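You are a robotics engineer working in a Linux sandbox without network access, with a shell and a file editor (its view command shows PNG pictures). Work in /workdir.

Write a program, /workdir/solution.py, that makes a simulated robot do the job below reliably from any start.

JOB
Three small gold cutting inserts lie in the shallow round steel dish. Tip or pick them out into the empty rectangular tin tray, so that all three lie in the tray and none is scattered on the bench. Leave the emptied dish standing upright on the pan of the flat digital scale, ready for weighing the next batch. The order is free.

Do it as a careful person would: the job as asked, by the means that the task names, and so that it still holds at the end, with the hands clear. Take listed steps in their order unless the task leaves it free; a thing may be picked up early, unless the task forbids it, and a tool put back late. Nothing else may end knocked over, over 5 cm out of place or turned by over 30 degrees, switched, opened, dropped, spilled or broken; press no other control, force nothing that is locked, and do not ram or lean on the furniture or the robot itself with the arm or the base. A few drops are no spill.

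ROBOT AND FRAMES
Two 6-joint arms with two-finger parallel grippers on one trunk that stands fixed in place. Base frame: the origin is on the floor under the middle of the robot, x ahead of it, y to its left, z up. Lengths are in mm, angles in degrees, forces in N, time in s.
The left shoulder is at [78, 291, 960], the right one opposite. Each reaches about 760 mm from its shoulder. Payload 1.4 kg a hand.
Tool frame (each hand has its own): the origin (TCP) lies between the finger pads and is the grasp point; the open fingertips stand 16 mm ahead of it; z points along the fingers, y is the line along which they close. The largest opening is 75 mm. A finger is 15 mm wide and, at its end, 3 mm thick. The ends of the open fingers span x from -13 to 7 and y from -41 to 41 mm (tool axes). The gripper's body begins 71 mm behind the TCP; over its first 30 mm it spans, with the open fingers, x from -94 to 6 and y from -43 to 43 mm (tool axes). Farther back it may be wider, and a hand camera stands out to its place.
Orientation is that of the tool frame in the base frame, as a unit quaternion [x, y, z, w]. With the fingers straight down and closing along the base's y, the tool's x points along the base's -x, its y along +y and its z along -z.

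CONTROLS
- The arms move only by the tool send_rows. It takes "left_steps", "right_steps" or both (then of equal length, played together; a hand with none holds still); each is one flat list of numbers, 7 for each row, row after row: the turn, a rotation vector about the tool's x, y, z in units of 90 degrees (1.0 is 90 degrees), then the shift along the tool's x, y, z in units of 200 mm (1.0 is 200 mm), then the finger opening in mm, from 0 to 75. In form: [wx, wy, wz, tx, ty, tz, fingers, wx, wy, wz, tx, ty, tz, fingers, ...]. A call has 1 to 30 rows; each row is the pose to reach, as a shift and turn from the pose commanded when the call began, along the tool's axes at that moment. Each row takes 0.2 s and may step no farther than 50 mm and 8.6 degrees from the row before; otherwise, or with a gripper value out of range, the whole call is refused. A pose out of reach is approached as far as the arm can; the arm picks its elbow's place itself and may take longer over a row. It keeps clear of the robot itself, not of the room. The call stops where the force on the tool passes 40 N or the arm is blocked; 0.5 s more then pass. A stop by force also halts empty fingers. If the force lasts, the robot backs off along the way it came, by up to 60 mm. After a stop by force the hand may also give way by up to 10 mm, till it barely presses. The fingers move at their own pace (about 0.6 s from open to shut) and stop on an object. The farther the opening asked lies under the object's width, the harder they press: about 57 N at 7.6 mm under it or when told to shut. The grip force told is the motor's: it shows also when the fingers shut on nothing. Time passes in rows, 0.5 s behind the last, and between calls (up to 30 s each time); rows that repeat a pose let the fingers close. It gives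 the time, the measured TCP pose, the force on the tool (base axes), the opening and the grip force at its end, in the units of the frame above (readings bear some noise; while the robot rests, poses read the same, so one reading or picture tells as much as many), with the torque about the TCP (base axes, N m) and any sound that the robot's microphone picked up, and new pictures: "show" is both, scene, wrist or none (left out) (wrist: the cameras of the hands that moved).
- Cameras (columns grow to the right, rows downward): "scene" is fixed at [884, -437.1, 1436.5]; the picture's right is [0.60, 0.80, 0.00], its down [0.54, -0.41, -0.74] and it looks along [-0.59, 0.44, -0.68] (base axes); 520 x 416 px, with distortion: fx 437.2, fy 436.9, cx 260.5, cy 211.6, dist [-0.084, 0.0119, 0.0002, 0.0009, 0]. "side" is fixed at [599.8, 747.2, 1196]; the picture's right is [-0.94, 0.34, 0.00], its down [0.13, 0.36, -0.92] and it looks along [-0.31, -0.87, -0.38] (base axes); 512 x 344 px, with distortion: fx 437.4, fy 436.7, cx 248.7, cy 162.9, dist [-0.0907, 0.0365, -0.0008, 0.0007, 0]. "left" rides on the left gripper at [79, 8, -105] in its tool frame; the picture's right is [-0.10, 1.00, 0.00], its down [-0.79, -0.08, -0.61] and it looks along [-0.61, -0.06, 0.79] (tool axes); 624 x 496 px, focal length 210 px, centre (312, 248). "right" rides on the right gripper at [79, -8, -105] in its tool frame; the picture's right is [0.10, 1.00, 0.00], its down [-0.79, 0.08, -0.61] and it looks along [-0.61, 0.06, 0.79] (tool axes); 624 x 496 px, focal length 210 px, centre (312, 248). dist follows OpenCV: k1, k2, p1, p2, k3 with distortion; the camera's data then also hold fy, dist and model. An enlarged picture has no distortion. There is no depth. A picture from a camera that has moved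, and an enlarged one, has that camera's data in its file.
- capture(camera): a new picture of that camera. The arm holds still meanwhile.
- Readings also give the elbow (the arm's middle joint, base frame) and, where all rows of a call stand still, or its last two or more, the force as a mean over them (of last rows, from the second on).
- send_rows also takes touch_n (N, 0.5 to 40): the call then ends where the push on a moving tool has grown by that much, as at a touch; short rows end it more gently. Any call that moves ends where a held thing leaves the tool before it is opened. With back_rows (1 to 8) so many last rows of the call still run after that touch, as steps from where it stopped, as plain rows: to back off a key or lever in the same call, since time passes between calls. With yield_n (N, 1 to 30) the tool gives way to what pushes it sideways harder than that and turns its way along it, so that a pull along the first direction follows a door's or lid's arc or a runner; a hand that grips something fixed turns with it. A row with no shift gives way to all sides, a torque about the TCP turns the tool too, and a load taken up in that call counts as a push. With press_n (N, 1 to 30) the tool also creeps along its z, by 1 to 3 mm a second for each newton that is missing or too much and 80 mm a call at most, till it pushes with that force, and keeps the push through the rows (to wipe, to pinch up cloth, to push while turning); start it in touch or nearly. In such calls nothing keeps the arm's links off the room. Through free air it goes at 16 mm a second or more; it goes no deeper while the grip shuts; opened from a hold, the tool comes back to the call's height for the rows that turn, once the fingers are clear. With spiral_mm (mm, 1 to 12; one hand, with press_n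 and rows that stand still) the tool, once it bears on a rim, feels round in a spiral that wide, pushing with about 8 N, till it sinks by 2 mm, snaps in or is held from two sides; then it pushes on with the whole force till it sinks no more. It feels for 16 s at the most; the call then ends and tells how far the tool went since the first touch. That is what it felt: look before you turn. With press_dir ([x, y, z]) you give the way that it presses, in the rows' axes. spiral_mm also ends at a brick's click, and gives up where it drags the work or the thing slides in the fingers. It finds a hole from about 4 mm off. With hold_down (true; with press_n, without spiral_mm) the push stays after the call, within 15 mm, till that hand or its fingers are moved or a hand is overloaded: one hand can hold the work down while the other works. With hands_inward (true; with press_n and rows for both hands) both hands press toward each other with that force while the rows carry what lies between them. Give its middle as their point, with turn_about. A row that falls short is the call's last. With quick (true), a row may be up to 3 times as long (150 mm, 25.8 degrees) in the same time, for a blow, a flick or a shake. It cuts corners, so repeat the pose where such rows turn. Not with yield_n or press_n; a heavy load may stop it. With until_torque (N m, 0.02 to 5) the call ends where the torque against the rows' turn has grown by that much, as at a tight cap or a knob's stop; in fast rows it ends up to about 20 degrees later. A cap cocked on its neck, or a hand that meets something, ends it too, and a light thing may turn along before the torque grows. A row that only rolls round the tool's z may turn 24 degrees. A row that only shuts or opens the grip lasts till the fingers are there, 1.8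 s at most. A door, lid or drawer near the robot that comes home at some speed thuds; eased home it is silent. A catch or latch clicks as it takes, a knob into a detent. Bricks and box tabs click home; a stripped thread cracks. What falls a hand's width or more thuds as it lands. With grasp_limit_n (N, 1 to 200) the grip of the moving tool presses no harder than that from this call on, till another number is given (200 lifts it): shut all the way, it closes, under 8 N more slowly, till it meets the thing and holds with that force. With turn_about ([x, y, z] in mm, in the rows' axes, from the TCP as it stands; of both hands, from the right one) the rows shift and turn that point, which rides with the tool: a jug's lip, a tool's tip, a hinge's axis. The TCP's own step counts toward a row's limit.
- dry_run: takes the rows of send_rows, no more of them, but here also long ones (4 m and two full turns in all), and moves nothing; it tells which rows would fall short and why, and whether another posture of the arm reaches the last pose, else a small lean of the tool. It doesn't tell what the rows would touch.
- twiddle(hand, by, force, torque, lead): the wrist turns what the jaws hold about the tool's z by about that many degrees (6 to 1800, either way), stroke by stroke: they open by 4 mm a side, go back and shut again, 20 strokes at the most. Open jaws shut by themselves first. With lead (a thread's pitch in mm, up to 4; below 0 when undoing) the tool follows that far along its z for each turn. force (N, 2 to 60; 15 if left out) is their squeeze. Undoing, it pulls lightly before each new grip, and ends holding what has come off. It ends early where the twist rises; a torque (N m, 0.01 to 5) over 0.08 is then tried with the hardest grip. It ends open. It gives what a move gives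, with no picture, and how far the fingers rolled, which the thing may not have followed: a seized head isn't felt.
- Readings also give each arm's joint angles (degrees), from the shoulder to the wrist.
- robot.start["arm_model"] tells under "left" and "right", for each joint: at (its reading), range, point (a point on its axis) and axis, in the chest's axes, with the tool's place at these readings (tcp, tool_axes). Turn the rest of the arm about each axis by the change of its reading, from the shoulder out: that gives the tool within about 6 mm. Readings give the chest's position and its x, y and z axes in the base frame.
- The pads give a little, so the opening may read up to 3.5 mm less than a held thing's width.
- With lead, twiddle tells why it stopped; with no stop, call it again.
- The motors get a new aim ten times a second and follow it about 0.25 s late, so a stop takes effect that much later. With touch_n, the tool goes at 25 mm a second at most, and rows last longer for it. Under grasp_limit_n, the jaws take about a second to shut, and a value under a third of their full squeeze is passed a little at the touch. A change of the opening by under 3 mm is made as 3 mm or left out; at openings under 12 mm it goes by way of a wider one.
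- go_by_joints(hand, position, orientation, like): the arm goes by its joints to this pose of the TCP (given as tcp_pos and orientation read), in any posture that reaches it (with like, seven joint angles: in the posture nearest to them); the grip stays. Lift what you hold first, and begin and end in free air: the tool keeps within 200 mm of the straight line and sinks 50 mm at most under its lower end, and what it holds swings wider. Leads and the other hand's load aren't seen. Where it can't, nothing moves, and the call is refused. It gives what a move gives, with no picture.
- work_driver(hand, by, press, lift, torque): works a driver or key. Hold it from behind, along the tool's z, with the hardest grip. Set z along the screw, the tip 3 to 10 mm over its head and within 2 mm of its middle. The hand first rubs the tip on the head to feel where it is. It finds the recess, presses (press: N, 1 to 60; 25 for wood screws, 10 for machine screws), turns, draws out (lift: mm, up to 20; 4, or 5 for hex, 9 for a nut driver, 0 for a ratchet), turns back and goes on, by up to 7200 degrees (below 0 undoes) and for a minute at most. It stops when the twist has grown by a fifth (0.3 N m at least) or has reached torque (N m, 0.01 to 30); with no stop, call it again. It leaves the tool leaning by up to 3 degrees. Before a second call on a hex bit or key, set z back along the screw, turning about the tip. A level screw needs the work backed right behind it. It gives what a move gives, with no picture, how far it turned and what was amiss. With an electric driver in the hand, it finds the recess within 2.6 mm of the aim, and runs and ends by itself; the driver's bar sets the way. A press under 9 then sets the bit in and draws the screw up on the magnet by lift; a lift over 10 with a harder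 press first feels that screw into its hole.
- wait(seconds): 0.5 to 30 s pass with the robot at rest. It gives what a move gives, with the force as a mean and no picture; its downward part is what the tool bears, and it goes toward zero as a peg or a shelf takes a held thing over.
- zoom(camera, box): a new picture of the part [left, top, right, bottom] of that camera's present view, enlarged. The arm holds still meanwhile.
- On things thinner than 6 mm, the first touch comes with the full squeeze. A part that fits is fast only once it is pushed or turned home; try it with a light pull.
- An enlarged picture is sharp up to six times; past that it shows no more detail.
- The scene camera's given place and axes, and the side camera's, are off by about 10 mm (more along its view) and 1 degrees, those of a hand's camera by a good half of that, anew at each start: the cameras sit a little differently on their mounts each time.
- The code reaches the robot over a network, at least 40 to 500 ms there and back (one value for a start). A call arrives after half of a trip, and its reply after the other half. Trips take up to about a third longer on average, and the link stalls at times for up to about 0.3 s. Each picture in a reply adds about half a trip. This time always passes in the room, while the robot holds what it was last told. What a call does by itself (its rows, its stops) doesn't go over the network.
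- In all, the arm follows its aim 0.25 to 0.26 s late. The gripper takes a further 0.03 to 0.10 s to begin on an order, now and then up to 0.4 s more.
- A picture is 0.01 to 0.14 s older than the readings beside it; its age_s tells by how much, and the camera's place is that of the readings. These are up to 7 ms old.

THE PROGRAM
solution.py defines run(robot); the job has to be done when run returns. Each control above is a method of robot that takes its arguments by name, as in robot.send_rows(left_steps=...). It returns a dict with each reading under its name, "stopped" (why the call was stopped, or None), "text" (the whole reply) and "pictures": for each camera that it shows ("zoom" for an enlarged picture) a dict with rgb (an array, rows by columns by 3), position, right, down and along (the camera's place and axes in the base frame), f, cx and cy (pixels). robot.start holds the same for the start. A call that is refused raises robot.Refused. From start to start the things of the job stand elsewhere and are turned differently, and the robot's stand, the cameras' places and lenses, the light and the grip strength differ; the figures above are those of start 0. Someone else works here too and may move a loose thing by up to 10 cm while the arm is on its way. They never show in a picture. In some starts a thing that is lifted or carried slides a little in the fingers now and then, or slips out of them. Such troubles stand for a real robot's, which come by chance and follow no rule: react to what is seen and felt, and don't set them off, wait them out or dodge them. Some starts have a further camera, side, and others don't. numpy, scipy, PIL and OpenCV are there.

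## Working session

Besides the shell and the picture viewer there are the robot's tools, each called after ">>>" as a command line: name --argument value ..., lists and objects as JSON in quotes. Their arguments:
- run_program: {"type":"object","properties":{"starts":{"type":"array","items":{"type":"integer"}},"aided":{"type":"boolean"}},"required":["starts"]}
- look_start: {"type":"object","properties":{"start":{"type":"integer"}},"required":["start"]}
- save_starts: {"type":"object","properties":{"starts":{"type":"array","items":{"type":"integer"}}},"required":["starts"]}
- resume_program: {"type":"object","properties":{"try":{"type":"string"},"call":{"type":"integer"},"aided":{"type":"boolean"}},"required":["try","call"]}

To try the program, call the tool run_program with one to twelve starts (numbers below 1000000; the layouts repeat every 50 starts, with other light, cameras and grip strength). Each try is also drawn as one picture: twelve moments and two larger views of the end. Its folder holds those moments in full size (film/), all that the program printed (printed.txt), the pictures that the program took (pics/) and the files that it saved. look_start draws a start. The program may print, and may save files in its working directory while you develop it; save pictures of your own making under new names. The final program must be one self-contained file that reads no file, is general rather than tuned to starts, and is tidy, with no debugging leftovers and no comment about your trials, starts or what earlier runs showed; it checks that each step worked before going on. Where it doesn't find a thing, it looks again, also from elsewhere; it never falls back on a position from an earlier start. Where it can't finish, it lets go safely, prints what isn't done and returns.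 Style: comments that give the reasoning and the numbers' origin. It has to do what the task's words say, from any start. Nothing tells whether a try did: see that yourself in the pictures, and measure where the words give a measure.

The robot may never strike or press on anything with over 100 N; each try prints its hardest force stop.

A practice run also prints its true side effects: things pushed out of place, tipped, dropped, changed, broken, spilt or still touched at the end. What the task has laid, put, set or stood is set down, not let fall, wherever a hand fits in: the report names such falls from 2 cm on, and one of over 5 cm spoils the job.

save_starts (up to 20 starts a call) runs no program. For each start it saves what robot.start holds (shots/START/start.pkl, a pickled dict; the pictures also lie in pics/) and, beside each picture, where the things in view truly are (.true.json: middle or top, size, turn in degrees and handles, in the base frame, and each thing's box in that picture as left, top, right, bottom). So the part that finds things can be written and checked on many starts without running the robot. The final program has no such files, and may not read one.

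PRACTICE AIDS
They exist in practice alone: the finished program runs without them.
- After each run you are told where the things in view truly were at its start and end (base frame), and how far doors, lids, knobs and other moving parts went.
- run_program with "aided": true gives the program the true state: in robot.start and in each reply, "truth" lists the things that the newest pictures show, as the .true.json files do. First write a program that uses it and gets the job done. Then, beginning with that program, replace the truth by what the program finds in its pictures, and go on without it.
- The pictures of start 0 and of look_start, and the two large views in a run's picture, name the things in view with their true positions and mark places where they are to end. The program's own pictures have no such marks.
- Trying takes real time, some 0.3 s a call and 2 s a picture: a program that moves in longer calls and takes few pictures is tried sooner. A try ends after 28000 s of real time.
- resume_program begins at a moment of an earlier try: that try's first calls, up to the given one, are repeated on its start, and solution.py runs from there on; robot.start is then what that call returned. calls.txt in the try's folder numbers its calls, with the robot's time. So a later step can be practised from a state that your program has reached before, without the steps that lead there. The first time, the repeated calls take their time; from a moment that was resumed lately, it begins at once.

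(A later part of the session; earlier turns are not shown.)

View /workdir/view/final_regrasp.png

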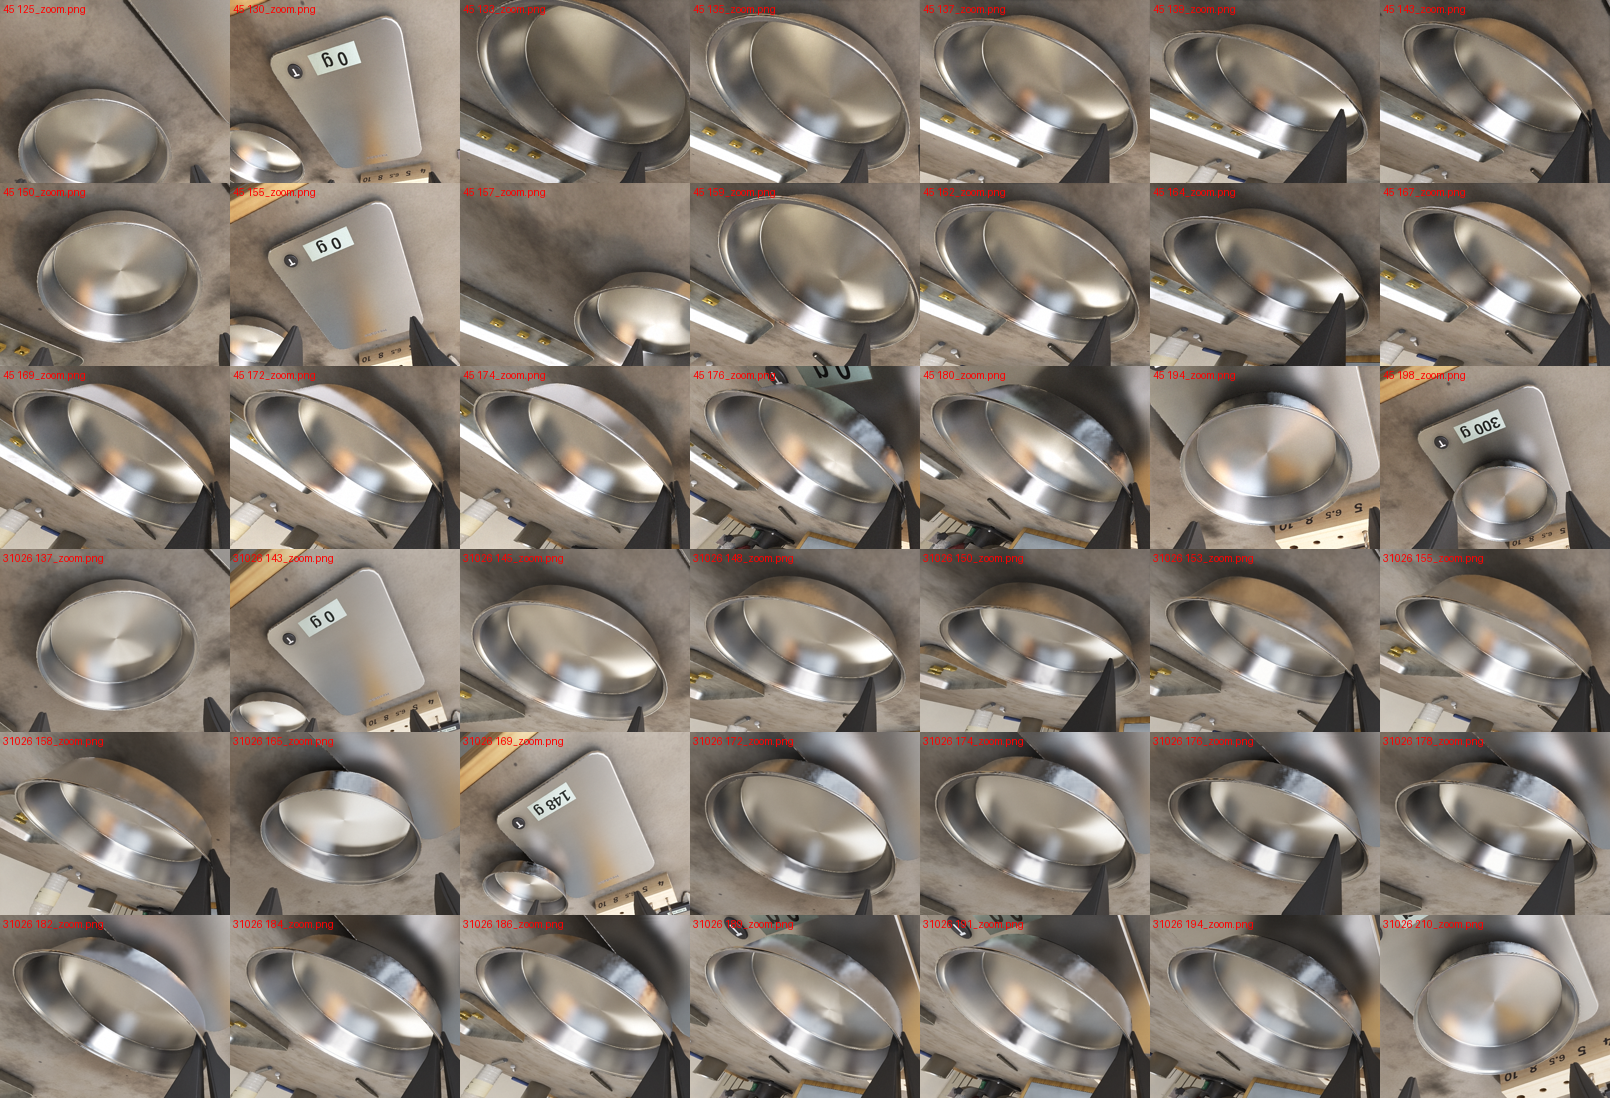

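```bash
cd /workdir; for d in runs/022_* runs/023_*; do cmp -s solution.py $d/solution.py && echo -n "same " || echo -n "DIFF "; done; echo; grep -n -E "^(import|from) " solution.py
```

```text
same same same same same same same same same same same same same same same same 
9:import copy
11:import cv2
12:import numpy as np
13:from scipy.ndimage import map_coordinates, maximum_filter
14:from scipy.signal import correlate
15:from scipy.spatial.transform import Rotation
```

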